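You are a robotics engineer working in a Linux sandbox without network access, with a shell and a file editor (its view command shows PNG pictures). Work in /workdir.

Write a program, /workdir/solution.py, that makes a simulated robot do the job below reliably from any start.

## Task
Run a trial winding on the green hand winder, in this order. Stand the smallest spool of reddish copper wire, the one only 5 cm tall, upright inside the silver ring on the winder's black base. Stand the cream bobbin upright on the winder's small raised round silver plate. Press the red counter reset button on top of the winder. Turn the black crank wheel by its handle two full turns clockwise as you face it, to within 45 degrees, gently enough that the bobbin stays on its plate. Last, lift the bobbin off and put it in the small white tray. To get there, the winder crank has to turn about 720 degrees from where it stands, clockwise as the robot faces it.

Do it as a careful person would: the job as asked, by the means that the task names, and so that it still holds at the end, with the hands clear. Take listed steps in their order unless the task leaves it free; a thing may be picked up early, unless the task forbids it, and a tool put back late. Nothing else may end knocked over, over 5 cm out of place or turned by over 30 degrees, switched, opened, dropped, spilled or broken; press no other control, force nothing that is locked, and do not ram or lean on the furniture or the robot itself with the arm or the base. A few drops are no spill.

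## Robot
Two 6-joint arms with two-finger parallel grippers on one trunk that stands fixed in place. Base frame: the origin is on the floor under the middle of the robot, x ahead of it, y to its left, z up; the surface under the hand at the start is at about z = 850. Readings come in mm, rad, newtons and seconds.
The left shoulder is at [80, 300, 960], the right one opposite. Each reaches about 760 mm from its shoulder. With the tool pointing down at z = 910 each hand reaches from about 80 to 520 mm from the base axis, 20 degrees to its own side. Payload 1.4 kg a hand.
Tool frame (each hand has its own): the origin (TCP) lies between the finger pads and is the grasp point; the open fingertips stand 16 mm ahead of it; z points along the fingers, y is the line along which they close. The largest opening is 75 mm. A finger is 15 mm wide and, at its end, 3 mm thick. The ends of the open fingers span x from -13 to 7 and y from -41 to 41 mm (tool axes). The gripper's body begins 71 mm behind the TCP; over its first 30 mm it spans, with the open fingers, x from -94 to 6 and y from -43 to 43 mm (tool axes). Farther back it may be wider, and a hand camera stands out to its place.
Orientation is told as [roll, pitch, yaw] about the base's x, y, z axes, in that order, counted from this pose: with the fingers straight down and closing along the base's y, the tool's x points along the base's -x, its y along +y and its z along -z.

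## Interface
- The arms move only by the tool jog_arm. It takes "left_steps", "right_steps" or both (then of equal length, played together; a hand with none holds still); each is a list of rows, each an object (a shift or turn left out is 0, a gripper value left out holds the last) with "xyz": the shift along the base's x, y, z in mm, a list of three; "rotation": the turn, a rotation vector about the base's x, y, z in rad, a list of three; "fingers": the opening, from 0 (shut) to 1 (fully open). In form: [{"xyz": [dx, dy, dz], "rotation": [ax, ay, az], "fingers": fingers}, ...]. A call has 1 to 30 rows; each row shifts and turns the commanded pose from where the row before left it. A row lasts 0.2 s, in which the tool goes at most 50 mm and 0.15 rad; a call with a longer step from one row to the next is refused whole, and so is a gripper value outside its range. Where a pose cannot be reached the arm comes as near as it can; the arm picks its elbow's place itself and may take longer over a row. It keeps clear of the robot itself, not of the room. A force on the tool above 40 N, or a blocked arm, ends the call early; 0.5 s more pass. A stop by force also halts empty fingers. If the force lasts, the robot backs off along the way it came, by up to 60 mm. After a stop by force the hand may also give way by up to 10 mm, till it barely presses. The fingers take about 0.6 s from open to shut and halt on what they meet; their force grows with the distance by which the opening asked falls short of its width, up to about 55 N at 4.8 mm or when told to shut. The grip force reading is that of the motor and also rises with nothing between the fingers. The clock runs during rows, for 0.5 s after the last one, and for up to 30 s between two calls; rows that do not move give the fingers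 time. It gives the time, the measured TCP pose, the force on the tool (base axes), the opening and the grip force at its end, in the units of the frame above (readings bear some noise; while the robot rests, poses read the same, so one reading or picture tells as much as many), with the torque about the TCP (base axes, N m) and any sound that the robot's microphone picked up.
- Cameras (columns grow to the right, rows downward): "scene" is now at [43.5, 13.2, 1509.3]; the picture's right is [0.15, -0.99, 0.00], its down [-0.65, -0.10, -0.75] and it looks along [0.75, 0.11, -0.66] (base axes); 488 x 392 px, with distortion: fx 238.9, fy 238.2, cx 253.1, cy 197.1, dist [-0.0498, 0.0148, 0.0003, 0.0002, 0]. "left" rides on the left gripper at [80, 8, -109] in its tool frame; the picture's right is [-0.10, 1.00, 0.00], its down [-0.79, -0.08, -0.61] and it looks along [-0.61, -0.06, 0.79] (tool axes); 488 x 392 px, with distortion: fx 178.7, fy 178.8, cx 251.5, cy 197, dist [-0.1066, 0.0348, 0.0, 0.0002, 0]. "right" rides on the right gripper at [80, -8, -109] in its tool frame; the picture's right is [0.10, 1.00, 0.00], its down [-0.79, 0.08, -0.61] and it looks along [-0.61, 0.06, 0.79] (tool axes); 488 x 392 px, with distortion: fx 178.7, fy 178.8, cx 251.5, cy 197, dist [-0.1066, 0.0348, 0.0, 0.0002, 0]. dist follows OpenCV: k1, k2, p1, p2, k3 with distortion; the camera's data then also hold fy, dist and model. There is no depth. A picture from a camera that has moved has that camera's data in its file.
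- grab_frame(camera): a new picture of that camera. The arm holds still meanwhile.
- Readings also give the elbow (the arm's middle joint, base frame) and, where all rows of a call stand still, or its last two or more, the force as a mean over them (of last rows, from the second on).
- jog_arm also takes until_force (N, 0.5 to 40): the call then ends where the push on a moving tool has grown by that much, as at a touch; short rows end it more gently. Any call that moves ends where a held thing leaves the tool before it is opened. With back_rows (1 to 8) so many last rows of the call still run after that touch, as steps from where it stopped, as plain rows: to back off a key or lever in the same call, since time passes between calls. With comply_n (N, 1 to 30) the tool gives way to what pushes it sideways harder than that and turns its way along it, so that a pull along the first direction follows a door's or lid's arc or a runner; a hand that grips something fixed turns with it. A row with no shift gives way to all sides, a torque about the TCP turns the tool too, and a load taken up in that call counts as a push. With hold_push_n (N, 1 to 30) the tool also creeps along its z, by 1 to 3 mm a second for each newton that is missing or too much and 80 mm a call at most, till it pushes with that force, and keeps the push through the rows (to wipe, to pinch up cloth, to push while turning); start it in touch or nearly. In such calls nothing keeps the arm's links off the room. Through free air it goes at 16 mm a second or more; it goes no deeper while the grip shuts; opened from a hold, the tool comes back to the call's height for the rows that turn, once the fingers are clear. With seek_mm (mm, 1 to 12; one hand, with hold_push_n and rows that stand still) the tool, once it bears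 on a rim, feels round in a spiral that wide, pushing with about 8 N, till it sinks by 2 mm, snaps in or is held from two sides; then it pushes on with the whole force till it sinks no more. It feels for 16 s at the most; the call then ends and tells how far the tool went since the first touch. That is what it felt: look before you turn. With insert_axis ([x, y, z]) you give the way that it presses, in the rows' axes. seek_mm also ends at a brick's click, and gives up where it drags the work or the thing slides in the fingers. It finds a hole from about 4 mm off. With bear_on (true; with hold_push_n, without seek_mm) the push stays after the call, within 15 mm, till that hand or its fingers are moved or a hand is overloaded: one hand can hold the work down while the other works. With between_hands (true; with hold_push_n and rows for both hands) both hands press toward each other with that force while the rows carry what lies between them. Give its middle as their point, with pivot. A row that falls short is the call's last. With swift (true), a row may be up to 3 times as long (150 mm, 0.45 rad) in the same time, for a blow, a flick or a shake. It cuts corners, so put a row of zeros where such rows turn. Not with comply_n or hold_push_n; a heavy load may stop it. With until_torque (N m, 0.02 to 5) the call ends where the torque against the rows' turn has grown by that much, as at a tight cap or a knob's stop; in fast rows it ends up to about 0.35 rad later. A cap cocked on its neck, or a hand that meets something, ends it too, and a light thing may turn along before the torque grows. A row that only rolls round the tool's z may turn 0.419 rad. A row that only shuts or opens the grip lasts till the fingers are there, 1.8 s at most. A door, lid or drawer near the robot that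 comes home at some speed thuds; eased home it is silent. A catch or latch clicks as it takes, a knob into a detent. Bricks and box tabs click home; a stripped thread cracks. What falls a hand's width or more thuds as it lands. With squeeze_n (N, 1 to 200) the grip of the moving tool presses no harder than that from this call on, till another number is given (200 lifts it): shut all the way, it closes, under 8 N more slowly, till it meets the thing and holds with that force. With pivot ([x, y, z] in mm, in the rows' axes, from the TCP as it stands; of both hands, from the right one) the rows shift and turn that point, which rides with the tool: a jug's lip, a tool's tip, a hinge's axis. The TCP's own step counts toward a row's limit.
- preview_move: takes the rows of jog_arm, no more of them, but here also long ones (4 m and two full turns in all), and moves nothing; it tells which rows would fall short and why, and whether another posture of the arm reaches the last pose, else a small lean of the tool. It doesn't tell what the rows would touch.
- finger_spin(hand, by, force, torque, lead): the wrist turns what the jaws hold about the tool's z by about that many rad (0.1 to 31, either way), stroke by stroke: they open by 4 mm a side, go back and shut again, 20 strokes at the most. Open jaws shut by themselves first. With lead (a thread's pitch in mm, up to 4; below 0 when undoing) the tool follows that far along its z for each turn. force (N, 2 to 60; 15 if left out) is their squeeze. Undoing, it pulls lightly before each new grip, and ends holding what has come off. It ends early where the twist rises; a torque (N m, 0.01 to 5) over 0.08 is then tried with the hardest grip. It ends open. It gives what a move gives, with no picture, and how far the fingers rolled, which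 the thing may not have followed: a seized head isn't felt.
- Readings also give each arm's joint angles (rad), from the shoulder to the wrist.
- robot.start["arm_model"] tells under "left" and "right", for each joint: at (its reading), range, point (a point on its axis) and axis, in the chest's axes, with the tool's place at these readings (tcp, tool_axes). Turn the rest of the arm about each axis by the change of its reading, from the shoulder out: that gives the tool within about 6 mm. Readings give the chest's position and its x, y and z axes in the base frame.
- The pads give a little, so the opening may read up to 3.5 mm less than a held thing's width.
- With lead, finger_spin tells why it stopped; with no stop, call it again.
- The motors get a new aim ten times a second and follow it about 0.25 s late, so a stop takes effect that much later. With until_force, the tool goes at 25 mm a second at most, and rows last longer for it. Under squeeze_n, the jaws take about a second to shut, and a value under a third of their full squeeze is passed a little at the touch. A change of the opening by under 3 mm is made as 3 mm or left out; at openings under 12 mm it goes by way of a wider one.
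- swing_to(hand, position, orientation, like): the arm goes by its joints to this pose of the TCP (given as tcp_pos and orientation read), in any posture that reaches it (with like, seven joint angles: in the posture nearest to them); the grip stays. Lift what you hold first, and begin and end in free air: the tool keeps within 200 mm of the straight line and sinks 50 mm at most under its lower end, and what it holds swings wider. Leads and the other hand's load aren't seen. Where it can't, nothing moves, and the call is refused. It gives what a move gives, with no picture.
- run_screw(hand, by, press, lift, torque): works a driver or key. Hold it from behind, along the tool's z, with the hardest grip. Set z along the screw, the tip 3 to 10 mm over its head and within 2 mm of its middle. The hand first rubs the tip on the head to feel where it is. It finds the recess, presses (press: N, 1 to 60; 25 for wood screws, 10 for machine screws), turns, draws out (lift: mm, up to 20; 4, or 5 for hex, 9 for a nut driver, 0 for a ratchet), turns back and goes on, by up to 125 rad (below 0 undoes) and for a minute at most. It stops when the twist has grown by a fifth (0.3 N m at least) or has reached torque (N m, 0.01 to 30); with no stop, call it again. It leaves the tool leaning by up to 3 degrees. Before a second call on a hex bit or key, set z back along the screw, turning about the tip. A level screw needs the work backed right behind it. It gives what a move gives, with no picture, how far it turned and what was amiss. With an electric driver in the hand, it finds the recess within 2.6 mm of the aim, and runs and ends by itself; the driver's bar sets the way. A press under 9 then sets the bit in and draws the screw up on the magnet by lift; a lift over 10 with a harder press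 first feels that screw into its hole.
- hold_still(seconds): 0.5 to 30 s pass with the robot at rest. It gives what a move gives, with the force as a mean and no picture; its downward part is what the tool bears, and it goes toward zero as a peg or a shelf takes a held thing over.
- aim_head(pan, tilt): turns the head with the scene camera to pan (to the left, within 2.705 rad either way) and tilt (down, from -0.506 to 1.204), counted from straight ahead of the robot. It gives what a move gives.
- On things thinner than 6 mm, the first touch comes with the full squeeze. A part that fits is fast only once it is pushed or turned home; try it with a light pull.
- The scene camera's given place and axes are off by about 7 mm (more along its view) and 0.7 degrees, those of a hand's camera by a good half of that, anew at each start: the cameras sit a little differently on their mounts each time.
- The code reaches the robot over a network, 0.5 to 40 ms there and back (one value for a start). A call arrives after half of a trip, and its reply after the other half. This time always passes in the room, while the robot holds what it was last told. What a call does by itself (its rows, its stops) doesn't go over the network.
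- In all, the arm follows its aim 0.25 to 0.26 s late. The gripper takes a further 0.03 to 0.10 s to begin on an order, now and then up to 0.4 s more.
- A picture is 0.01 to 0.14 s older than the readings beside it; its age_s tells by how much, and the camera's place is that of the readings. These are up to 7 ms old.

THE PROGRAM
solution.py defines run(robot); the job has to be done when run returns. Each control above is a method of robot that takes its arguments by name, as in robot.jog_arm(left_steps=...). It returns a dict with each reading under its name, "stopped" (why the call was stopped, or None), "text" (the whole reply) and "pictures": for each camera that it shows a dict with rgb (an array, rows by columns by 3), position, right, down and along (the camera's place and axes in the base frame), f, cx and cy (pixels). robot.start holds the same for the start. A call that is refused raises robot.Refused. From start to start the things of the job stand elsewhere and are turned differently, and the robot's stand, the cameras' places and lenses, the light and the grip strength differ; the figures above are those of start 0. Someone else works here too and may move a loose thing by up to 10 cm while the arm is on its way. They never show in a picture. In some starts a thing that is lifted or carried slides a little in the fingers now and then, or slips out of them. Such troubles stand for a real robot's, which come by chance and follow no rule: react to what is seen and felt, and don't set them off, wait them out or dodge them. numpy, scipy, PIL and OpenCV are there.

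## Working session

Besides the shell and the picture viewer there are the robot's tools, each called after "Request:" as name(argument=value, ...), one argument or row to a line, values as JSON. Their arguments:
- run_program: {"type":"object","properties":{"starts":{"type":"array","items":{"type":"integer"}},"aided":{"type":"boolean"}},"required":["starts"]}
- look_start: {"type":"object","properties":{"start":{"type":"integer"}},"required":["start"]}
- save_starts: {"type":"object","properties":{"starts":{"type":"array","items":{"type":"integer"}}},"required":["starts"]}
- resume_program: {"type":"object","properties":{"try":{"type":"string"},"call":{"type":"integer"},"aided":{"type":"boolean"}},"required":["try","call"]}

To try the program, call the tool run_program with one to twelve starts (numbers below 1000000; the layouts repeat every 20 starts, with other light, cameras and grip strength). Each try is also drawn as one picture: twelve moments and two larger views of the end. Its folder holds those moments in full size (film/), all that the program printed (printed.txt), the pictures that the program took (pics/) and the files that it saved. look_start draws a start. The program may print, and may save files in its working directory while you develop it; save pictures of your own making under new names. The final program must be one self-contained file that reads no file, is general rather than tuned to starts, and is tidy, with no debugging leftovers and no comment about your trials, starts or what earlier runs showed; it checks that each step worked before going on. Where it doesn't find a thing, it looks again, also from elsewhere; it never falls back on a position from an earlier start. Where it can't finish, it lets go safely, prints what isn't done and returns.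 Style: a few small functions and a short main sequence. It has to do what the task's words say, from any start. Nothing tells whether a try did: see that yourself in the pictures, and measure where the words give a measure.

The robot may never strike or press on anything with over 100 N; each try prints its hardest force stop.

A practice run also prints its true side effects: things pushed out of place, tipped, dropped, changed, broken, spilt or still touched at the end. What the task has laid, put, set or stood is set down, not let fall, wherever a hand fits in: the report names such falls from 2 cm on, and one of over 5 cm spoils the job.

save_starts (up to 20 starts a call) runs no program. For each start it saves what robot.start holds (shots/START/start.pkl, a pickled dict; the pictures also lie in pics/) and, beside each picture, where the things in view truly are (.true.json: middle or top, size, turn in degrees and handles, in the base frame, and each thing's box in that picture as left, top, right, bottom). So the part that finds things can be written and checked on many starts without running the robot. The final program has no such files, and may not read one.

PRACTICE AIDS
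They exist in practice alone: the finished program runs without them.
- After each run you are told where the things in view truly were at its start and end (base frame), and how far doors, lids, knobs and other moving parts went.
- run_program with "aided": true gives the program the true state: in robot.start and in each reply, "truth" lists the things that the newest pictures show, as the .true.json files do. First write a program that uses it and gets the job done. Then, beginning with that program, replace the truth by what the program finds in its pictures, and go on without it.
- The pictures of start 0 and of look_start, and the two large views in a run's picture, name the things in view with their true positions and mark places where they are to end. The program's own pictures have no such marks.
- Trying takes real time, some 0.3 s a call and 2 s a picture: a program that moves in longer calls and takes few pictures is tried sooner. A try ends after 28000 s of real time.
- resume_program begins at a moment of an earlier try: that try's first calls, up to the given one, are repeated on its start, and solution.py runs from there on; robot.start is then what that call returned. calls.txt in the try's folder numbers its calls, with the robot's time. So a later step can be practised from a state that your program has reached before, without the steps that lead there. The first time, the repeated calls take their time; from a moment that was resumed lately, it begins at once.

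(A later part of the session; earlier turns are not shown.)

```bash
cd /workdir; cat src/50_arm.py src/60_plan.py
```

```text
# ---------------------------------------------------------------- arms

FULL_GAP = 75.0
FINGERTIPS = np.array([(7.5, -38.5, 15.5), (7.5, 38.5, 15.5)])
PINCH = np.array([-3.5, 0, 3])                          # the middle of the pads' ends
FINGERS_DOWN = pose(turn=180 * Y)
TURNING = [0, 1, 3, 4, 5, 6]
JOINT_PLAY = np.array([3, 11, 8, 7, 3, 2]) / 1000       # rad by which a moving joint trails its aim
JOINT_PACE = np.array([6, 5, 6, 10, 10, 14]) / 100      # rad a row; faster joints trail more
JOINT_DOUBT = np.radians([0.5, 0.5, 0.7, 2.0, 2.0, 2.0])  # likely error of a joint's reading


class Trouble(Exception):
    """A step did not go as it should."""


def aimed(place, yaw, tilt):
    """A tool pose with level jaws whose fingers lean by tilt from straight down toward yaw."""
    return pose(place, yaw * Z) @ pose(turn=-tilt * Y) @ FINGERS_DOWN


def between(start, end, step):
    """Poses from start (left out) to end, at most step mm and a matching turn apart."""
    shift, turn = (end - start)[:3, 3], turn_of(end @ inverse(start))
    count = int(max(np.linalg.norm(shift) / step, np.linalg.norm(turn) / (0.2 * step))) + 1
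    return [pose(start[:3, 3] + share * shift, share * turn) @ pose(turn=turn_of(start))
            for share in np.arange(1, count + 1) / count]


def difference(frame, origin):
    """Shift (mm) and rotation vector (rad) from origin to frame."""
    return np.r_[(frame - origin)[:3, 3], np.radians(turn_of(frame @ inverse(origin)))]


def stepped(frame, step):
    """The pose after a shift (mm) and a turn (rad) about its own origin."""
    result = pose(turn=np.degrees(step[3:])) @ frame
    result[:3, 3] = frame[:3, 3] + step[:3]
    return result


class Arm:
    """One arm. Its poses are true ones: the readings, corrected by what its camera has seen."""

    def __init__(self, robot, side):
        self.robot, self.side = robot, side
        self.outward = 1 if side == "left" else -1
        model, chest = robot.start["arm_model"][side], pose(robot.start["chest position"])
        chest[:3, :3] = np.array(robot.start["chest axes"]).T
        self.zero, self.limits = np.array(model["at"])[TURNING], np.array(model["range"])[TURNING]
        self.points = apply(chest, model["point"])[TURNING]
        self.axes = unit(np.array(model["axis"])[TURNING] @ chest[:3, :3].T)
        self.home = pose(apply(chest, model["tcp"]))
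        self.home[:3, :3] = Rotation.from_matrix(chest[:3, :3] @ np.array(model["tool_axes"]).T).as_matrix()
        self.bias, self.offset, self.heading = np.zeros(6), np.zeros(3), np.zeros(6)
        self.mount, self.load, self.calibrated, self.clicked = None, None, False, False
        self.read(robot.start)
        self.command = self.reading

    def chain(self, joints):
        """The tool's pose, and a point and the direction of each joint's axis."""
        frame, points, axes = np.eye(4), [], []
        for point, axis, turn in zip(self.points, self.axes, joints - self.zero):
            points.append(apply(frame, point))
            axes.append(frame[:3, :3] @ axis)
            swing = np.eye(4)
            swing[:3, :3] = cv2.Rodrigues(axis * turn)[0]
            swing[:3, 3] = point - swing[:3, :3] @ point
            frame = frame @ swing
        return frame @ self.home, np.array(points), np.array(axes)

    def invert(self, target, joints):
        """Joint angles near the given ones for a pose of the chain, or None."""
        stretched = 0
        for _ in range(25):
            frame, points, axes = self.chain(joints)
            error = difference(target, frame) * [1, 1, 1, 200, 200, 200]
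            if np.abs(error).max() < 0.02:
                return joints
            slope = np.c_[np.cross(axes, frame[:3, 3] - points), 200 * axes]
            change = np.linalg.solve(slope @ slope.T + 4 * np.eye(6), slope @ error)
            joints = joints + change / max(1.0, np.abs(change).max() / 0.4)
            stretched += joints[2] < 0.3
            joints[2] = max(joints[2], 0.3)
            if stretched > 3:
                break
        return None

    def solve(self, target, spare=0.0):
        """The joint readings at which the tool is truly at target; None if it is out of easy reach."""
        yaw = self.outward * np.radians(self.bearing(target[:3, 3]))
        joints = self.invert(pose(-self.offset) @ target, np.array([-yaw, 0.6, 1.4, 0, np.pi / 2, 0]))
        if joints is None:
            return None
        joints = joints - self.bias
        room = np.minimum(joints - self.limits[:, 0], self.limits[:, 1] - joints)
        return joints if room.min() > 0.02 + spare / 3 and 0.45 + spare < joints[2] < 2.7 - spare else None

    def bearing(self, place):
        """Yaw in degrees from the shoulder to a place."""
        return np.degrees(np.arctan2(*(place - self.points[0])[1::-1]))

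    def read(self, reply):
        read = {key[len(self.side) + 1:]: value for key, value in reply.items() if key.startswith(self.side)}
        self.reading = pose(read["tcp_pos"], np.degrees(Rotation.from_euler("xyz", read["orientation"]).as_rotvec()))
        self.reading = self.reading @ FINGERS_DOWN
        self.gap, self.force = read["finger_gap"], np.array(read["force"])
        self.clicked |= "click" in str(reply.get("heard"))
        joints = np.array(read["joint angles"])[TURNING]
        exact = self.invert(self.reading, joints)
        self.joints = joints if exact is None else exact
        return reply

    @property
    def tool(self):
        return pose(self.offset) @ self.chain(self.joints + self.bias)[0]

    @property
    def lead(self):
        """How far the commanded pose lies beyond the one reached: the soft arm pushes in proportion."""
        return difference(self.command, self.reading)

    def jog(self, steps, **options):
        """Send steps (shift and turn), a row each; gives why the call stopped early, or None."""
        for first in range(0, len(steps), 30):
            rows = [{"xyz": step[:3].tolist(), "rotation": step[3:].tolist()} for step in steps[first:first + 30]]
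            reply = self.read(self.robot.jog_arm(**{self.side + "_steps": rows}, **options))
            if reply["stopped"]:
                self.command, self.heading = self.reading, np.zeros(6)
                return reply["stopped"]
            for step in steps[first:first + 30]:
                self.command = stepped(self.command, step)
        return None

    def relax(self, lead):
        """Stop pushing: take the command back till it leads the hand by no more than it did in free air."""
        path = [self.command] + between(self.command, stepped(self.reading, lead), 15)
        self.jog([difference(b, a) for a, b in zip(path, path[1:])])

    def follow(self, path, **options):
        """Go through the poses, a row each. A joint that turns back is first given its play."""
        mark, before, steps = self.joints, self.joints, []
        last = self.chain(self.joints + self.heading * JOINT_PLAY)[0]
        for target in path:
            joints = self.solve(target, spare=-0.05)
            if joints is None:
                raise Trouble(f"the {self.side} hand can't reach {target[:3, 3].round()}")
            moved = np.abs(joints - mark) > JOINT_PLAY / 3
            self.heading, mark = np.where(moved, np.sign(joints - mark), self.heading), np.where(moved, joints, mark)
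            aim = self.chain(joints + self.heading * JOINT_PLAY)[0]
            step = difference(aim, last)
            count = 1 + int(max(np.linalg.norm(step[:3]) / 48, np.linalg.norm(step[3:]) / 0.14,
                                *np.abs(joints - before) / JOINT_PACE))
            steps += [step / count] * count
            last, before = aim, joints
        return self.jog(steps, **options)

    def move(self, *targets, step=20):
        """Go straight from pose to pose; anything that stops the move is trouble."""
        ends = (self.tool,) + targets
        stopped = self.follow([frame for a, b in zip(ends, targets) for frame in between(a, b, step)])
        if stopped:
            raise Trouble(stopped)

    def settle(self, target, within=(1.5, 1.5, 2.5), step=6):
        """Move to target and take out what the joints' friction leaves."""
        for _ in range(5):
            if (np.abs(difference(target, self.tool)) < np.r_[within, 0.04, 0.04, 0.04]).all():
                return
            self.move(target, step=step)

    def grip(self, gap, **options):
        self.read(self.robot.jog_arm(**{self.side + "_steps": [{"fingers": min(gap / FULL_GAP, 1.0)}]}, **options))

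    def links(self):
        """The arm as it hides things from the head camera."""
        _, points, _ = self.chain(self.joints)
        spine = [points[1], points[2], points[3], apply(self.tool, (-44, 0, -75))]
        return [([rod("hidden", a, b, 55, 8) for a, b in zip(spine, spine[1:])], np.eye(4)),
                ([rod("hidden", (0, 0, -118), (100, 0, -112), 22, 8)], self.tool)] + self.in_view()

    def in_view(self):
        """The hand and its load, as they hide things from its own camera."""
        held = [(MODELS[self.load[0]], self.tool @ self.load[1])] if self.load else []
        return [(hand_model(self.gap), self.tool)] + held

    def picture(self):
        self.read(self.robot.hold_still(seconds=0.5))
        view = View(self.robot.grab_frame(camera=self.side)["pictures"][self.side])
        if self.mount is None:
            self.mount = inverse(self.reading) @ view.pose
        view.pose = self.tool @ self.mount
        return view

    def look(self, layout, search=14, doubt=0.6):
        """Take a picture and correct the tool's pose by where the winder shows in it."""
        view = self.picture()
        view.learn(bodies(layout) + self.in_view())
        _, points, axes = self.chain(self.joints + self.bias)
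        joints = np.c_[np.cross(points + self.offset, axes), axes]
        free = doubt * np.vstack([JOINT_DOUBT[:, None] * joints, np.diag([8, 8, 4, 0, 0, 0])[:3]])
        motion, view.score, length = fit(view, bodies(layout, "winder"),
                                         bodies(layout, but=["winder"]) + self.in_view(), free, search)
        if view.score < 0.25 or length < 150:
            view.score = 0.0
            return view
        true = inverse(motion) @ self.tool
        for _ in range(2):
            error = difference(true, self.tool)
            amounts = np.linalg.pinv(free.T) @ np.r_[error[:3] - np.cross(error[3:], true[:3, 3]), error[3:]]
            self.bias += doubt * JOINT_DOUBT * amounts[:6]
            self.offset += doubt * np.array([8, 8, 4]) * amounts[6:]
        view.pose = self.tool @ self.mount
        return view

    def check_mount(self):
        """Set the camera's place on the hand by the open fingertips, seen against the wall."""
        view = self.picture()
        view.pose = self.mount
        rays = view.rays([fingertip(view, guess) for guess in view.project(FINGERTIPS)])
        across = np.eye(3) - rays[:, :, None] * rays[:, None, :]
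        eye = np.linalg.solve(across.sum(0), np.einsum("nij,nj->i", across, FINGERTIPS))
        if np.linalg.norm(eye - view.eye) > 16:
            return False
        self.mount = pose(eye - view.eye) @ self.mount
        return True


def fingertip(view, guess):
    """The pixel of the dark finger's point near guess; the fingers point up in a hand's picture."""
    column, row = np.round(guess).astype(int) - [14, 16]
    patch = cv2.resize(view.image[row:row + 33, column:column + 29, 0], None, fx=4, fy=4)
    dark = patch < (np.percentile(patch, 3) + np.median(patch[:24])) / 2
    labels = cv2.connectedComponents(dark.astype(np.uint8))[1]
    rows, columns = np.nonzero(labels == np.bincount(labels[-1][dark[-1]], minlength=1).argmax())
    return (np.array([columns[rows < rows.min() + 6].mean(), rows.min()]) + 0.5) / 4 - 0.5 + [column, row]


# ---------------------------------------------------------------- planning

ROOM = 8.0      # the least room that a plan leaves round the hand


def hand_balls(arm, gap, load):
    """Balls (x, y, z, radius) that fill the hand, its camera and its load, in the tool frame."""
    finger = [(5, 2, 13, 3), (-10, 2, 10, 3), (3, 4, -8, 5), (-18, 4, -8, 5), (2, 7, -28, 8), (-30, 7, -30, 8),
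              (2, 13, -52, 12), (3, 15, -68, 13), (-50, 12, -54, 12), (-84, 13, -65, 13)]
    balls = [(x, side * (y + gap / 2), z, r) for x, y, z, r in finger for side in (-1, 1)]
    balls += [(x, y, -86, 16) for x in (-80, -40, -2) for y in (-30, 0, 30)]
    balls += [(-44, 0, -130, 32), (-44, 0, -170, 34), (-85, 0, -160, 36), (-44, 0, -240, 42)]
    balls += [(x, 0, -118, 9) for x in (0, 20, 40, 60)] + [(83, 8 * arm.outward, -112, 18)]
    if load:
        name, grasp = load
        rim = [(24 * np.cos(a), 24 * np.sin(a), z) for a in np.arange(12) * np.pi / 6 for z in (3, HEIGHTS[name] - 3)]
        balls += [(*point, 4) for point in apply(grasp, rim)]
    return np.array(balls, float)


def clearances(arm, tools, obstacles, gap, load=None):
    """For each tool pose, the least room between the hand and the obstacles."""
    balls = hand_balls(arm, gap, load)
    centres = np.array([apply(tool, balls[:, :3]) for tool in tools])
    room = centres[..., 2] - BENCH
    for parts, frame in obstacles:
        local = apply(inverse(frame), centres)
        for part in parts:
            room = np.minimum(room, part.distance(local))
    return (room - balls[:, 3]).min(1)


def backed(arm, tool, up, back=0.0):
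    """The pose raised, and drawn toward the shoulder."""
    return pose(up * Z - back * unit((tool[:3, 3] - arm.points[0]) * [1, 1, 0])) @ tool


def travel(arm, layout, goal, margin=22):
    """Go to goal by the lowest way that keeps clear of everything."""
    start, obstacles = arm.tool, bodies(layout)
    ends = clearances(arm, [start, goal], obstacles, arm.gap, arm.load)
    lowest = min(start[2, 3], goal[2, 3])
    ways = sorted(itertools.product(range(0, 301, 20), (0, 40, 90), (0, 40, 90)), key=lambda w: 2 * w[0] + w[1] + w[2])
    for wanted in (margin, margin / 2):
        for rise, first, second in ways:
            corners = [backed(arm, end, max(0, lowest + rise - end[2, 3]), back)
                       for end, back in ((start, first), (goal, second))] + [goal]
            path = [frame for a, b in zip([start] + corners, corners) for frame in between(a, b, 20)]
            places = np.array([frame[:3, 3] for frame in path])
            least = np.min([room - 2 + 0.3 * np.linalg.norm(places - end[:3, 3], axis=1)
                            for room, end in zip(ends, (start, goal))], axis=0)
            if ((clearances(arm, path, obstacles, arm.gap, arm.load) > np.minimum(least, wanted)).all()
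                    and all(arm.solve(frame) is not None for frame in corners + path[::2])):
                arm.move(*corners)
                return
    raise Trouble(f"the {arm.side} hand finds no free way to {goal[:3, 3].round()}")


def feasible(arm, tools, obstacles, margin, gap=FULL_GAP, spare=0.3):
    """Whether the empty hand is clear of the obstacles, and within easy reach, at all these poses."""
    return (clearances(arm, tools, obstacles, gap).min() > margin
            and all(arm.solve(tool, spare) is not None for tool in tools))


def turns(arm, place, widest):
    """Yaws from which a hand might come at a place, the most natural first."""
    return [arm.bearing(place) + turn for turn in sorted(range(-widest, widest + 1, 12), key=abs)]


def grasp_poses(arm, name, frame, tilt):
    """Tool poses that pinch the rim of the flange that is, or is to become, the upper one."""
    centre, reach = middle(name, frame), HEIGHTS[name] / 2 - 2.5
    if lean(frame) < 45:
        return [aimed(centre + reach * Z, yaw, tilt) @ pose(-PINCH) for yaw in turns(arm, centre, 72)]
    ends = [unit(frame[:3, 2] * [side, side, 0]) for side in (1, -1)]
    return [aimed(centre + reach * end, np.degrees(np.arctan2(end[1], end[0])), tilt - 90) @ pose(-PINCH)
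            for end in ends]


def standing(name, tool, frame):
    """The thing's pose in the tool frame, with its axis toward the flange in the fingers."""
    grasp = inverse(tool) @ frame
    flipped = grasp @ pose(HEIGHTS[name] * Z, 180 * X)
    return max(grasp, flipped, key=lambda way: np.linalg.norm(way[:3, 3]))


def set_down_pose(grasp, spot, yaw, tilt):
    """The tool pose at which the load's rim touches down so that it settles with its middle on spot."""
    tool = aimed((0, 0, 0), yaw, tilt)
    load = tool @ grasp
    down = unit(load[:3, 2] * load[2, 2] - Z)
    return pose(spot - load[:3, 3] - FLANGE_RADIUS * (down - unit(down * [1, 1, 0]))) @ tool


def plan_set_down(arm, layout, name, grasp, spot, most=32):
    """The set-down that leaves the load most nearly upright: (lean, yaw, tilt), or None."""
    level = np.degrees(np.arctan2(-grasp[2, 2], -grasp[0, 2]))
    for extra in sorted(range(-most, most + 1, 4), key=abs):
        for yaw in turns(arm, spot, 48):
            tool = set_down_pose(grasp, spot, yaw, 90 - level + extra)
            if feasible(arm, [tool, pose(30 * Z) @ tool], bodies(layout, but=[name]), ROOM):
                return abs(extra), yaw, 90 - level + extra
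    return None


def plan_grasp(arm, layout, name, spot):
    """The grasp from which the thing can be set down most nearly upright: (cost, tool pose), or None."""
    best = None
    for tilt in range(118, 21, -3):
        for rank, tool in enumerate(grasp_poses(arm, name, layout[name], tilt)):
            if feasible(arm, [tool, pose(30 * Z) @ tool], bodies(layout, but=[name]), ROOM):
                plan = plan_set_down(arm, layout, name, standing(name, tool, layout[name]), spot)
                if plan and (best is None or plan[0] + rank / 2 < best[0]):
                    best = plan[0] + rank / 2, tool
                break
        if best and best[0] < 2:
            break
    return best
```

```bash
cd /workdir; cat src/70_cell.py src/75_carry.py
```

```text
# ---------------------------------------------------------------- looking round

SEEN = 0.3      # the share of an outline that counts as seeing a thing
FOUND = {"spool": 0.3, "bobbin": 0.45, "tray": 0.48}     # the same, where it might be anywhere
GAZES = [(-0.1, 0.85), (0.3, 0.7), (-0.5, 0.75), (0.0, 1.1)]


def rest_pose(arm):
    return aimed((330, 490 * arm.outward, 1020), 35 * arm.outward, 20)


def is_parked(arm):
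    return np.linalg.norm((rest_pose(arm) - arm.tool)[:3, 3]) < 50


class Cell:
    """The robot, and where it last saw the things on the bench."""

    def __init__(self, robot):
        self.robot, self.layout = robot, {}
        self.arms = [Arm(robot, "right"), Arm(robot, "left")]
        self.placed, self.done, self.crank, self.crank_end = set(), set(), 0.0, None

    def holder(self, name):
        return next((arm for arm in self.arms if arm.load and arm.load[0] == name), None)

    def park(self, arm):
        """Take a hand aside, out of the other's way and of the head camera's view."""
        if is_parked(arm):
            return
        if self.layout:
            travel(arm, self.layout, rest_pose(arm), margin=40)
        else:
            arm.move(pose(100 * Z) @ arm.tool, rest_pose(arm))

    def ready(self, arm):
        """Make room for an arm and, at its first use, measure its errors in front of the winder."""
        for other in self.arms:
            if other is not arm:
                self.park(other)
        for place in ((-200, -130 + 110 * arm.outward, 225), (-240, -130 + 170 * arm.outward, 260),
                      (-170, -130 + 60 * arm.outward, 240)):
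            if not arm.calibrated:
                spot, aim = apply(self.layout["winder"], [place, (60, -140, 0)])
                yaw = (np.degrees(np.arctan2(*(aim - spot)[1::-1])) + arm.bearing(spot)) / 2
                travel(arm, self.layout, aimed(spot, yaw, 58), margin=45)
                arm.check_mount()
                arm.look(self.layout, search=44, doubt=1.5)
                arm.calibrated = arm.look(self.layout).score > SEEN
        if not arm.calibrated:
            raise Trouble(f"the {arm.side} hand's camera doesn't find the winder")

    def head_view(self, gaze):
        """A head picture whose pose is corrected by the winder; None if that doesn't show."""
        self.robot.aim_head(pan=gaze[0], tilt=gaze[1])
        self.robot.hold_still(seconds=0.5)
        view = View(self.robot.grab_frame(camera="scene")["pictures"]["scene"])
        if not self.layout:
            frame = find_winder(view)
            if frame is None:
                return None
            self.layout.update(winder=frame, bench=frame, handle=frame, button=frame)
        view.hiding = [body for arm in self.arms for body in arm.links()]
        view.learn(bodies(self.layout) + view.hiding)
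        motion, score, _ = fit(view, bodies(self.layout, "winder"), bodies(self.layout, but=["winder"]) + view.hiding,
                               freedoms(view.eye, 6, 0.7), 6)
        view.pose = inverse(motion) @ view.pose
        return view if score > 0.25 else None

    def locate(self, view, name, within=np.inf):
        """Look for a loose thing where it was, then within a distance of there; tells whether it shows."""
        known, score = self.layout.get(name), 0.0
        if known is not None:
            frame, score = confirm(view, self.layout, name, known)
        if score < FOUND[name] + 0.1:
            frames = list(guesses(view, self.layout, name))
            if known is not None:
                frames = [known] + [frame for frame in frames if np.linalg.norm((frame - known)[:2, 3]) < within]
            frame, score = find(view, self.layout, name, frames)
        if score > FOUND[name]:
            self.layout[name] = frame
        return score > FOUND[name]

    def views(self):
        """Views of the bench: the head's in several directions, then each hand's from above."""
        for gaze in GAZES:
            yield self.head_view(gaze)
        for arm, shift in itertools.product(self.arms if self.layout else [], (0, 200)):
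            self.ready(arm)
            spot = np.array([400, (300 - shift) * arm.outward, 1120])
            travel(arm, self.layout, aimed(spot, arm.bearing(spot), 15))
            view = arm.look(self.layout)
            view.hiding = arm.in_view()
            yield view

    def survey(self):
        """With the hands out of the way, find the loose things that are neither held nor seen to be placed."""
        missing = [name for name in ("tray", "spool", "bobbin") if name not in self.placed and not self.holder(name)]
        for arm in self.arms:
            self.park(arm)
        for within in (300, np.inf):
            for view in self.views():
                missing = [name for name in missing if view is None or not self.locate(view, name, within)]
                if not missing:
                    return
        raise Trouble("can't find the " + (" and the ".join(missing) if self.layout else "winder"))

    def glance(self):
        """Note loose things that have been moved, as far as the arms let the head camera see them."""
        view = self.head_view(GAZES[0])
        for name in HEIGHTS:
            if view is not None and name not in self.placed and in_sight(view, self.layout, name):
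                known = self.layout[name]
                if self.locate(view, name, 150) and np.linalg.norm((self.layout[name] - known)[:3, 3]) < 8:
                    self.layout[name] = known

    def see(self, arm, name):
        """Measure a thing with the hand's camera; gives its shift from where it was thought to be."""
        view = arm.look(self.layout)
        view.hiding = arm.in_view()
        frame, score, length = refit(view, self.layout, name, self.layout[name], view.hiding, (9, 9, 5), (2, 2, 6), 14)
        if score < SEEN or length < 60:
            self.placed.discard(name)
            self.locate(view, name, 150)
            raise Trouble(f"the {name} is not where it was")
        shift, self.layout[name] = middle(name, frame) - middle(name, self.layout[name]), frame
        return shift

    def see_load(self, arm):
        """Measure how the load sits in the fingers."""
        name, grasp = arm.load
        view = arm.look(self.layout)
        frame, score, _ = refit(view, self.layout, name, arm.tool @ grasp, arm.in_view()[:1], 7, 14, 14)
        if score < SEEN or arm.gap < 25:
            raise Trouble(f"the {name} is not in the fingers as it was")
        arm.load = name, inverse(arm.tool) @ frame


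# ---------------------------------------------------------------- carrying

SQUEEZE = {"spool": 30, "bobbin": 12}


def seat(layout, name, where):
    """Where the middle of a thing's underside belongs; on the bench, that is a free spot in easy reach."""
    if where == "tray":
        return np.r_[layout["tray"][:2, 3], BENCH + TRAY_FLOOR]
    if where != "bench":
        return apply(layout["winder"], RING if where == "ring" else PLATE)
    spots = np.array([(x, y, BENCH) for x in (430, 470, 510) for y in range(-320, 161, 40)], float)
    room = np.min([part.distance(apply(inverse(frame), spots + 20 * Z))
                   for parts, frame in bodies(layout, but=[name, "bench"]) for part in parts], axis=0)
    return spots[np.argmax(np.minimum(room, 110) - 0.1 * np.abs(spots[:, 1] + 60))]


def is_seated(layout, name, where):
    if where == "tray":
        return (np.abs(apply(inverse(layout["tray"]), middle(name, layout[name]))) < [50, 35, 45]).all()
    offset = middle(name, layout[name]) - seat(layout, name, where) - HEIGHTS[name] / 2 * Z
    return lean(layout[name]) < 4 and np.linalg.norm(offset[:2]) < (22 if where == "ring" else 8) and abs(offset[2]) < 5


def choose_grasp(cell, name, where):
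    """The better hand and its grasp, for the seat or else for a halt on the bench."""
    for halt in (where, "bench"):
        plans = [(plan_grasp(arm, cell.layout, name, seat(cell.layout, name, halt)), arm) for arm in cell.arms]
        plans = [(plan[0] + 4 * (not arm.calibrated), arm, plan[1]) for plan, arm in plans if plan]
        if plans:
            return min(plans, key=lambda plan: plan[0])[1:]
    raise Trouble(f"no hand can take the {name}")


def approach(cell, name, where):
    """Bring a hand near a thing, till all is seen to stay put; gives the arm and its grasp."""
    layout = cell.layout
    for _ in range(5):
        arm, tool = choose_grasp(cell, name, where)
        calibrated, before = arm.calibrated, dict(layout)
        cell.ready(arm)
        if calibrated:
            travel(arm, layout, backed(arm, tool, 55, 45))
            cell.glance()
            if all(layout[thing] is before[thing] for thing in before):
                return arm, tool
    raise Trouble(f"the things round the {name} don't stay put")


def pick(cell, name, where):
    """Take a thing by the rim of its upper flange and lift it; gives the arm that holds it."""
    arm, tool = approach(cell, name, where)
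    for height in (22, 0, 0):
        shift = cell.see(arm, name)
        if np.linalg.norm(shift) > 20:
            raise Trouble(f"the {name} has moved")
        tool = pose(shift) @ tool
        arm.settle(pose(height * Z) @ tool, within=(2.5, 2.5, 4))
    arm.grip(0, squeeze_n=SQUEEZE[name])
    if not 45 < arm.gap < 60:
        raise Trouble(f"the fingers missed the {name}")
    arm.load = name, standing(name, arm.tool, cell.layout.pop(name))
    arm.move(pose(25 * Z) @ arm.tool, step=8)
    return arm


def bring(cell, arm, where):
    """Carry the load till it hangs just over its seat, or over the bench if this hold can't reach that.

    Gives the seat, and the tool pose at which the load touches down on it.
    """
    layout, name, plan = cell.layout, arm.load[0], None
    cell.see_load(arm)
    for height in (45, 15, 12):
        if plan is None or abs(lean(arm.tool @ arm.load[1]) - plan[0]) > 8:
            plan = plan_set_down(arm, layout, name, arm.load[1], seat(layout, name, where))
        if plan is None and where == "bench":
            raise Trouble(f"the {name} can't be set down from this hold")
        if plan is None:
            return bring(cell, arm, "bench")
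        tool = set_down_pose(arm.load[1], seat(layout, name, where), *plan[1:])
        if height > 20:
            travel(arm, layout, pose(height * Z) @ tool)
            if where == "tray":
                cell.see(arm, "tray")
        else:
            arm.settle(pose(height * Z) @ tool, within=(1.5, 1.5, 7))
        cell.see_load(arm)
    spot = seat(layout, name, where)
    return spot, set_down_pose(arm.load[1], spot, *plan[1:])


def set_down(cell, arm, where):
    """Lower the load on its seat till it rests, let it go, draw the hand away and see how it stands."""
    spot, tool = bring(cell, arm, where)
    name, free = arm.load[0], arm.lead
    for _ in range(3):
        arm.move(pose(-4 * Z) @ tool, step=3)
        if (arm.tool - tool)[2, 3] < 2:
            break
    arm.relax(free)
    arm.grip(arm.gap + 9)
    arm.load, cell.layout[name] = None, pose(spot)
    arm.grip(FULL_GAP)
    arm.move(backed(arm, arm.tool, 40, 30), step=8)
    cell.see(arm, name)


def deliver(cell, name, where):
    """See to it that a thing stands on its seat."""
    for moves_left in (3, 2, 1, 0):
        if not cell.holder(name) and is_seated(cell.layout, name, where):
            cell.placed.add(name)
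            return
        if moves_left:
            cell.placed.discard(name)
            set_down(cell, cell.holder(name) or pick(cell, name, where), where)
    raise Trouble(f"the {name} doesn't come to stand on the {where}")
```

```bash
cd /workdir; cat src/80_winder.py src/90_main.py dev/dbg.py
```

```text
# ---------------------------------------------------------------- button and crank

def plan_press(cell):
    """The arm and the pose, as steep as it can reach, at which its shut fingertips touch the button."""
    top = apply(cell.layout["winder"], BUTTON)
    for tilt, arm in itertools.product(range(45, 86, 5), cell.arms[::-1]):
        for yaw in turns(arm, top, 12):
            tool = aimed(top, yaw, tilt) @ pose(-FINGERTIPS.mean(0))
            if feasible(arm, [tool, pose(30 * Z) @ tool], bodies(cell.layout, but=["button"]), 6, gap=0, spare=0.5):
                return arm, tool
    raise Trouble("no hand reaches the button")


def press_button(cell):
    """Push on the button with the shut fingertips, harder step by step, till it has clicked and is home."""
    arm, tool = plan_press(cell)
    cell.ready(arm)
    arm.grip(0, squeeze_n=20)
    travel(arm, cell.layout, pose(30 * Z) @ tool)
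    for height in (12, 10):
        arm.look(cell.layout)
        arm.settle(pose(height * Z) @ tool, within=(1.5, 1.5, 6))
    free, arm.clicked, beyond = arm.lead, False, 0
    for _ in range(16):
        beyond += arm.clicked
        stopped = arm.follow(between(arm.tool, pose(-16 * Z) @ tool, 4))
        arm.look(cell.layout)
        off = apply(arm.tool, FINGERTIPS.mean(0)) - apply(cell.layout["winder"], BUTTON)
        if stopped or beyond == 2 or np.abs(off).max() > 8:
            break
    arm.relax(free)
    if arm.clicked:
        cell.done.add("press")
    arm.move(pose(30 * Z) @ tool, step=8)
    arm.grip(FULL_GAP)
    if "press" not in cell.done:
        raise Trouble("the button didn't click")


STROKE = 60     # degrees that the crank turns in one hold, the hand rolling along with its fixed handle
GRIP_DEPTH = -83


def handle_point(layout, angle):
    """Where the handle is held when the crank stands angle degrees clockwise from three o'clock."""
    return apply(layout["winder"], HUB + apply(pose(turn=angle * X), (GRIP_DEPTH, -CRANK_RADIUS, 0)))


def crank_pose(layout, angle, roll, tilt):
    turn = pose(turn=turn_of(layout["winder"]))
    return pose(handle_point(layout, angle)) @ turn @ pose(turn=roll * X) @ aimed(-3 * Z, 0, tilt)


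def set_crank(layout, angle):
    layout["handle"] = layout["winder"] @ pose(HUB) @ pose(turn=angle * X) @ pose(-HUB)


def nearest_angle(angle, near):
    return near + (angle - near + 180) % 360 - 180


def plan_crank(cell):
    """The arm, its tilt and its roll in mid stroke, with which it can follow the whole circle."""
    obstacles = bodies(cell.layout, but=["handle"])
    for margin, arm, tilt, roll in itertools.product((12, 5), cell.arms[::-1], (48, 44, 40, 52, 36), (0, -10, -20)):
        tools = [crank_pose(cell.layout, angle, arm.outward * roll + way * STROKE / 2, tilt)
                 for angle in range(0, 360, 30) for way in (-1, 0, 1)]
        if feasible(arm, tools, obstacles, margin, gap=30):
            return arm, tilt, arm.outward * roll
    raise Trouble("no hand can follow the crank's handle round")


def read_crank(cell):
    """Measure the crank's angle, near the one counted, from beside the wheel."""
    arm, layout, doubt = cell.arms[0], cell.layout, 180 if cell.crank_end is None else 96
    hub, axis = apply(layout["winder"], HUB), layout["winder"][:3, 0]
    free = np.vstack([0.15 * np.r_[np.cross(hub, axis), axis], freedoms(hub, 1.5, 0)[:3]])
    cell.ready(arm)
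    for spot in (((-60, -200, 160), 70, 62), ((-60, -260, 200), 65, 55), ((-90, -190, 190), 45, 55)):
        travel(arm, layout, layout["winder"] @ aimed(*spot), margin=30)
        view, found = arm.look(layout), []
        for angle in cell.crank + np.arange(-doubt, doubt, 12):
            set_crank(layout, angle)
            motion, score, length = fit(view, bodies(layout, "handle"), bodies(layout, but=["handle"]) + arm.in_view(),
                                        free, reaches=(6, 4, 2, 1.5))
            found.append((score * min(1.0, length / 70), angle + turn_of(motion) @ axis))
        score, angle = max(found)
        rival = max(other for other, turn in found if abs(nearest_angle(turn, angle) - angle) > 40)
        set_crank(layout, cell.crank)
        if score > max(SEEN, rival + 0.08):
            cell.crank = angle
            set_crank(layout, angle)
            return angle
    raise Trouble("can't see the crank's handle")


def stroke(cell, arm, goal, roll, tilt):
    """Take the handle, turn it to goal with the hand rolling along from roll, and let it go."""
    layout, free = cell.layout, arm.lead
    arm.grip(0, squeeze_n=35)
    if abs(arm.gap - 2 * HANDLE_RADIUS) > 4:
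        raise Trouble("the fingers missed the crank's handle")
    tool = arm.tool
    first = min(cell.crank + np.arange(-30, 31), key=lambda guess: (
        ((handle_point(layout, guess) - tool[:3, 3]) @ tool[:3, 1] / 2) ** 2 + ((guess - cell.crank) / 6) ** 2))
    held, cell.crank = apply(inverse(tool), handle_point(layout, first)), first
    for _ in range(4):
        angles = np.linspace(cell.crank, goal, int(abs(goal - cell.crank) / 4) + 2)[1:]
        stopped = arm.follow([crank_pose(layout, angle, roll + np.clip(angle - first, -STROKE, STROKE), tilt)
                              for angle in angles])
        _, y, z = apply(inverse(layout["winder"]) @ arm.tool, held) - HUB
        cell.crank = nearest_angle(np.degrees(np.arctan2(-z, -y)), cell.crank)
        if stopped or abs(goal - cell.crank) < 10:
            break
    set_crank(layout, cell.crank)
    slipped = arm.gap < 2 * HANDLE_RADIUS - 4
    arm.relax(free)
    arm.grip(42)
    if stopped or slipped or abs(goal - cell.crank) > 30:
        raise Trouble(stopped or "the crank didn't follow the hand")


def wind(cell, end):
    """Turn the crank to the angle end, stroke by stroke."""
    layout = cell.layout
    arm, tilt, roll = plan_crank(cell)
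    cell.ready(arm)
    arm.grip(50)
    tool = crank_pose(layout, cell.crank, 0, tilt)
    travel(arm, layout, backed(arm, tool, 50, 20))
    arm.look(layout)
    arm.settle(pose(20 * Z) @ tool, within=(3, 3, 6))
    arm.look(layout)
    arm.move(tool, step=8)
    while abs(end - cell.crank) > 12:
        turn = (end - cell.crank) / np.ceil(abs(end - cell.crank) / (STROKE + 5))
        arm.settle(crank_pose(layout, cell.crank, roll - turn / 2, tilt), within=(3, 3, 4), step=15)
        stroke(cell, arm, cell.crank + turn, roll - turn / 2, tilt)
    arm.move(crank_pose(layout, cell.crank, 0, tilt), step=15)
    arm.move(backed(arm, arm.tool, 50, 20), step=10)
    arm.grip(FULL_GAP)


def check_bobbin(cell):
    cell.see(cell.arms[0], "bobbin")
    if not is_seated(cell.layout, "bobbin", "plate"):
        raise Trouble("the bobbin has left its plate")


def turn_crank(cell):
    """Two full turns from where the crank first stood; a later call goes on where this one was cut short."""
    angle = read_crank(cell)
    check_bobbin(cell)
    if cell.crank_end is None:
        cell.crank_end = angle + 720
    if abs(cell.crank_end - angle) > 20:
        wind(cell, cell.crank_end)
        if abs(cell.crank_end - read_crank(cell)) > 20:
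            raise Trouble(f"the crank is {cell.crank_end - cell.crank:.0f} degrees short of two turns")
        check_bobbin(cell)


# ---------------------------------------------------------------- the job

ATTEMPTS = 12
STEPS = {"spool": "stand the spool in the ring", "plate": "stand the bobbin on the plate",
         "press": "press the reset button", "crank": "turn the crank twice", "tray": "put the bobbin in the tray"}


def free_hands(cell):
    """After a trouble: stop pushing, open a hand that holds no load, and draw it out of the work."""
    for arm in cell.arms:
        if not arm.calibrated or arm.tool[2, 3] > BENCH + 260 or is_parked(arm):
            continue
        if arm.lead[2] < -15:
            arm.relax(np.zeros(6))
        if arm.load and arm.gap < 25:
            name, grasp = arm.load
            arm.load, cell.layout[name] = None, resting(cell.layout, name, apply(arm.tool, grasp[:3, 3]), 0, False)
        if not arm.load:
            arm.grip(FULL_GAP)
        arm.move(pose(45 * unit(Z - 0.6 * arm.tool[:3, 2])) @ arm.tool, step=8)


def check_spool(cell):
    """Look at the spool once more, from in front of the ring."""
    arm, spot = cell.arms[0], apply(cell.layout["winder"], RING + [-80, 0, 120])
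    cell.ready(arm)
    travel(arm, cell.layout, aimed(spot, arm.bearing(spot), 55))
    cell.see(arm, "spool")


def work(cell):
    """Do, in their order, the steps that are still open."""
    cell.survey()
    deliver(cell, "spool", "ring")
    cell.done.add("spool")
    if "crank" not in cell.done:
        deliver(cell, "bobbin", "plate")
        cell.done.add("plate")
        if "press" not in cell.done:
            press_button(cell)
        turn_crank(cell)
        cell.done.add("crank")
    deliver(cell, "bobbin", "tray")
    cell.done.add("tray")
    check_spool(cell)
    deliver(cell, "spool", "ring")


def let_go(cell):
    """Put down what a hand still holds, and take the hands clear."""
    for arm in cell.arms:
        if arm.load:
            set_down(cell, arm, "bench")
        cell.park(arm)


def persist(cell, action, attempts):
    """Run an action till it ends without trouble; tells whether it did."""
    for attempt in range(attempts):
        try:
            if attempt:
                free_hands(cell)
            action(cell)
            return True
        except (Trouble, cell.robot.Refused) as trouble:
            print("Trouble:", trouble)
    return False


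def run(robot):
    cell = Cell(robot)
    finished = persist(cell, work, ATTEMPTS)
    persist(cell, let_go, 3)
    if not finished:
        print("Not done:", "; ".join(text for step, text in STEPS.items() if step not in cell.done) or "the last check")
import pickle, os, time
np.set_printoptions(precision=1,suppress=True,linewidth=200)
DBG={'n':0,'truth':{},'t':0,'moves':0}
NAMES={'spool':'copper wire spool','bobbin':'coil bobbin','tray':'counting tray','crank':'winder crank','spindle':'winding spindle','button':'counter reset button'}
def _truth(rep):
    if 'time_s' in rep: DBG['t']=rep['time_s']
    for t in rep.get('truth') or []:
        if t['name']=='copper wire spool' and t['size'][2]>70: continue
        DBG['truth'][t['name']]=dict(t,n=DBG['n'])
def tr(name):
    t=DBG['truth'].get(NAMES[name])
    return t and {k:t[k] for k in('centre','tilt','now','n') if k in t}
class Spy:
    def __init__(s,r): s.r=r; s.start=r.start; s.Refused=r.Refused; _truth(r.start)
    def __getattr__(s,k):
        f=getattr(s.r,k)
        def g(**kw):
            rep=f(**kw); DBG['n']+=1; _truth(rep); DBG['rep']=rep
            if k=='grab_frame': DBG['pic']=rep['pictures'][kw['camera']]
            if rep.get('stopped'): say('STOP',rep['stopped'][:170])
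            for line in rep.get('text','').split('\n'):
                if any(w in line.lower() for w in('sound','heard','click','thud')): say('SOUND',line[:200],repr(rep.get('heard')))
            return rep
        return g
def yt(T):
    y=T[:3,1]; yaw=np.degrees(np.arctan2(-y[0],y[1])); d=np.array([np.cos(np.radians(yaw)),np.sin(np.radians(yaw)),0])
    return np.array([yaw,np.degrees(np.arctan2(T[:3,2]@d,-T[2,2])),np.degrees(np.arcsin(y[2]))])
_LOG=open('log.txt','a')
def say(*a): print('[%d %.0fs]'%(DBG['n'],DBG['t']),*a,file=_LOG,flush=True)
def rel(name,frame):
    "estimate minus truth, in the winder's frame"
    t=tr(name); c=DBG['truth'].get('winder crank')
    if not t or not c: return ''
    return 'err %s tilt %s (n%d)'%(apply(inverse(DBG['cell'].layout['winder']),middle(name,frame))-(np.array(t['centre'])-[*c['pivot'][:2],850]),t.get('tilt'),t['n'])
def report():
    L=DBG['cell'].layout
    for n in HEIGHTS:
        if n in L: say('   *',n,middle(n,L[n]),'lean %.0f'%lean(L[n]),rel(n,L[n]))
_look=Arm.look
def look(self,layout,*a,**k):
    before=self.tool; v=_look(self,layout,*a,**k); e=difference(self.tool,before)
    say('look',self.side,'%.2f'%v.score,'tool',self.tool[:3,3],yt(self.tool),'corr',e[:3],np.degrees(e[3:]))
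    pickle.dump(dict(pic=DBG['pic'],pose=v.pose,before=before,tool=self.tool,mount=self.mount,layout=dict(layout),gap=self.gap,load=self.load,side=self.side,truth=dict(DBG['truth'])),open('look%03d.pkl'%DBG['n'],'wb'))
    return v
Arm.look=look
_mount=Arm.check_mount
def check_mount(self):
    m=self.mount; r=_mount(self); say('mount',self.side,r,(inverse(self.reading)@View(DBG['pic']).pose-self.mount)[:3,3]*-1); return r
Arm.check_mount=check_mount
_move=Arm.move
def move(self,*t,**k):
    _move(self,*t,**k)
    if DBG.get('moves',1): say('  move',self.side,t[-1][:3,3],'err',(self.tool-t[-1])[:3,3],'F',self.force,'el %.2f'%self.joints[2])
Arm.move=move
_refit=refit
def refit(view,layout,name,*a):
    r=_refit(view,layout,name,*a)
    if a[2]!=(15,15,1): DBG['fit']=r
    return r
_find=find
def find(view,layout,name,frames):
    r=_find(view,layout,name,frames); say('   find',name,len(frames),'%.2f'%r[1]); return r
def _wrap(cls,name,after):
    old=getattr(cls,name)
    def new(self,*a,**k):
        r=None
        try:
            r=old(self,*a,**k); return r
        finally: after(self,r,*a)
    setattr(cls,name,new)
_wrap(Cell,'see',lambda c,r,arm,n:say('   see',n,'%.2f %d'%DBG['fit'][1:],'shift',r,'lean %.1f'%lean(DBG['fit'][0]),rel(n,DBG['fit'][0])))
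_wrap(Cell,'see_load',lambda c,r,arm:say('   load',arm.load[0],'%.2f %d'%DBG['fit'][1:],'gap',arm.gap,'top in tool',apply(inverse(arm.tool)@DBG['fit'][0],(HEIGHTS[arm.load[0]]-2.5)*Z),'lean %.1f'%lean(DBG['fit'][0]),rel(arm.load[0],DBG['fit'][0])))
_wrap(Cell,'locate',lambda c,r,v,n,*w:say('   locate',n,r,*((middle(n,c.layout[n]),'lean %.0f'%lean(c.layout[n]),rel(n,c.layout[n])) if r else ())))
def _head(c,v,gaze):
    say('head',gaze,v is not None)
    pickle.dump(dict(pic=DBG['pic'],pose=v and v.pose,layout=dict(c.layout),arms=[(a.joints,a.bias,a.offset,a.gap,a.load) for a in c.arms],truth=dict(DBG['truth'])),open('head%03d.pkl'%DBG['n'],'wb'))
_wrap(Cell,'head_view',_head)
_stroke=stroke
def stroke(cell,arm,goal,*a):
    angle=cell.crank; _stroke(cell,arm,goal,*a); say('   stroke %.0f -> %.0f: %.0f'%(angle,goal,cell.crank),arm.force)
def true_layout():
    T=DBG['truth']; f=lambda t:pose((*t['centre'][:2],850),(0,0,t['yaw'])); W=pose((*T['winder crank']['pivot'][:2],850))
    return dict(winder=W,handle=W,bench=W,button=W,bobbin=f(T['coil bobbin']),spool=f(T['copper wire spool']),tray=f(T['counting tray']))

def _step(name):
    old=globals()[name]
    def new(cell,*a):
        say('==',name,*[x.side if isinstance(x,Arm) else x for x in a]); r=old(cell,*a)
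        if name=='read_crank': say('   crank %.1f'%r,tr('crank'))
        return r
    globals()[name]=new
for _n in('deliver','pick','set_down','press_button','read_crank','wind','check_spool','free_hands','let_go'): _step(_n)
_print=print
def say(*a): _print('[%d %.0fs]'%(DBG['n'],DBG['t']),*a,file=_LOG,flush=True)
def print(*a): say('!!',*a); _print(*a)
_init=Cell.__init__
def _cinit(self,robot): DBG['cell']=self; _init(self,robot)
Cell.__init__=_cinit
_run=run
def run(robot): _run(Spy(robot))
```

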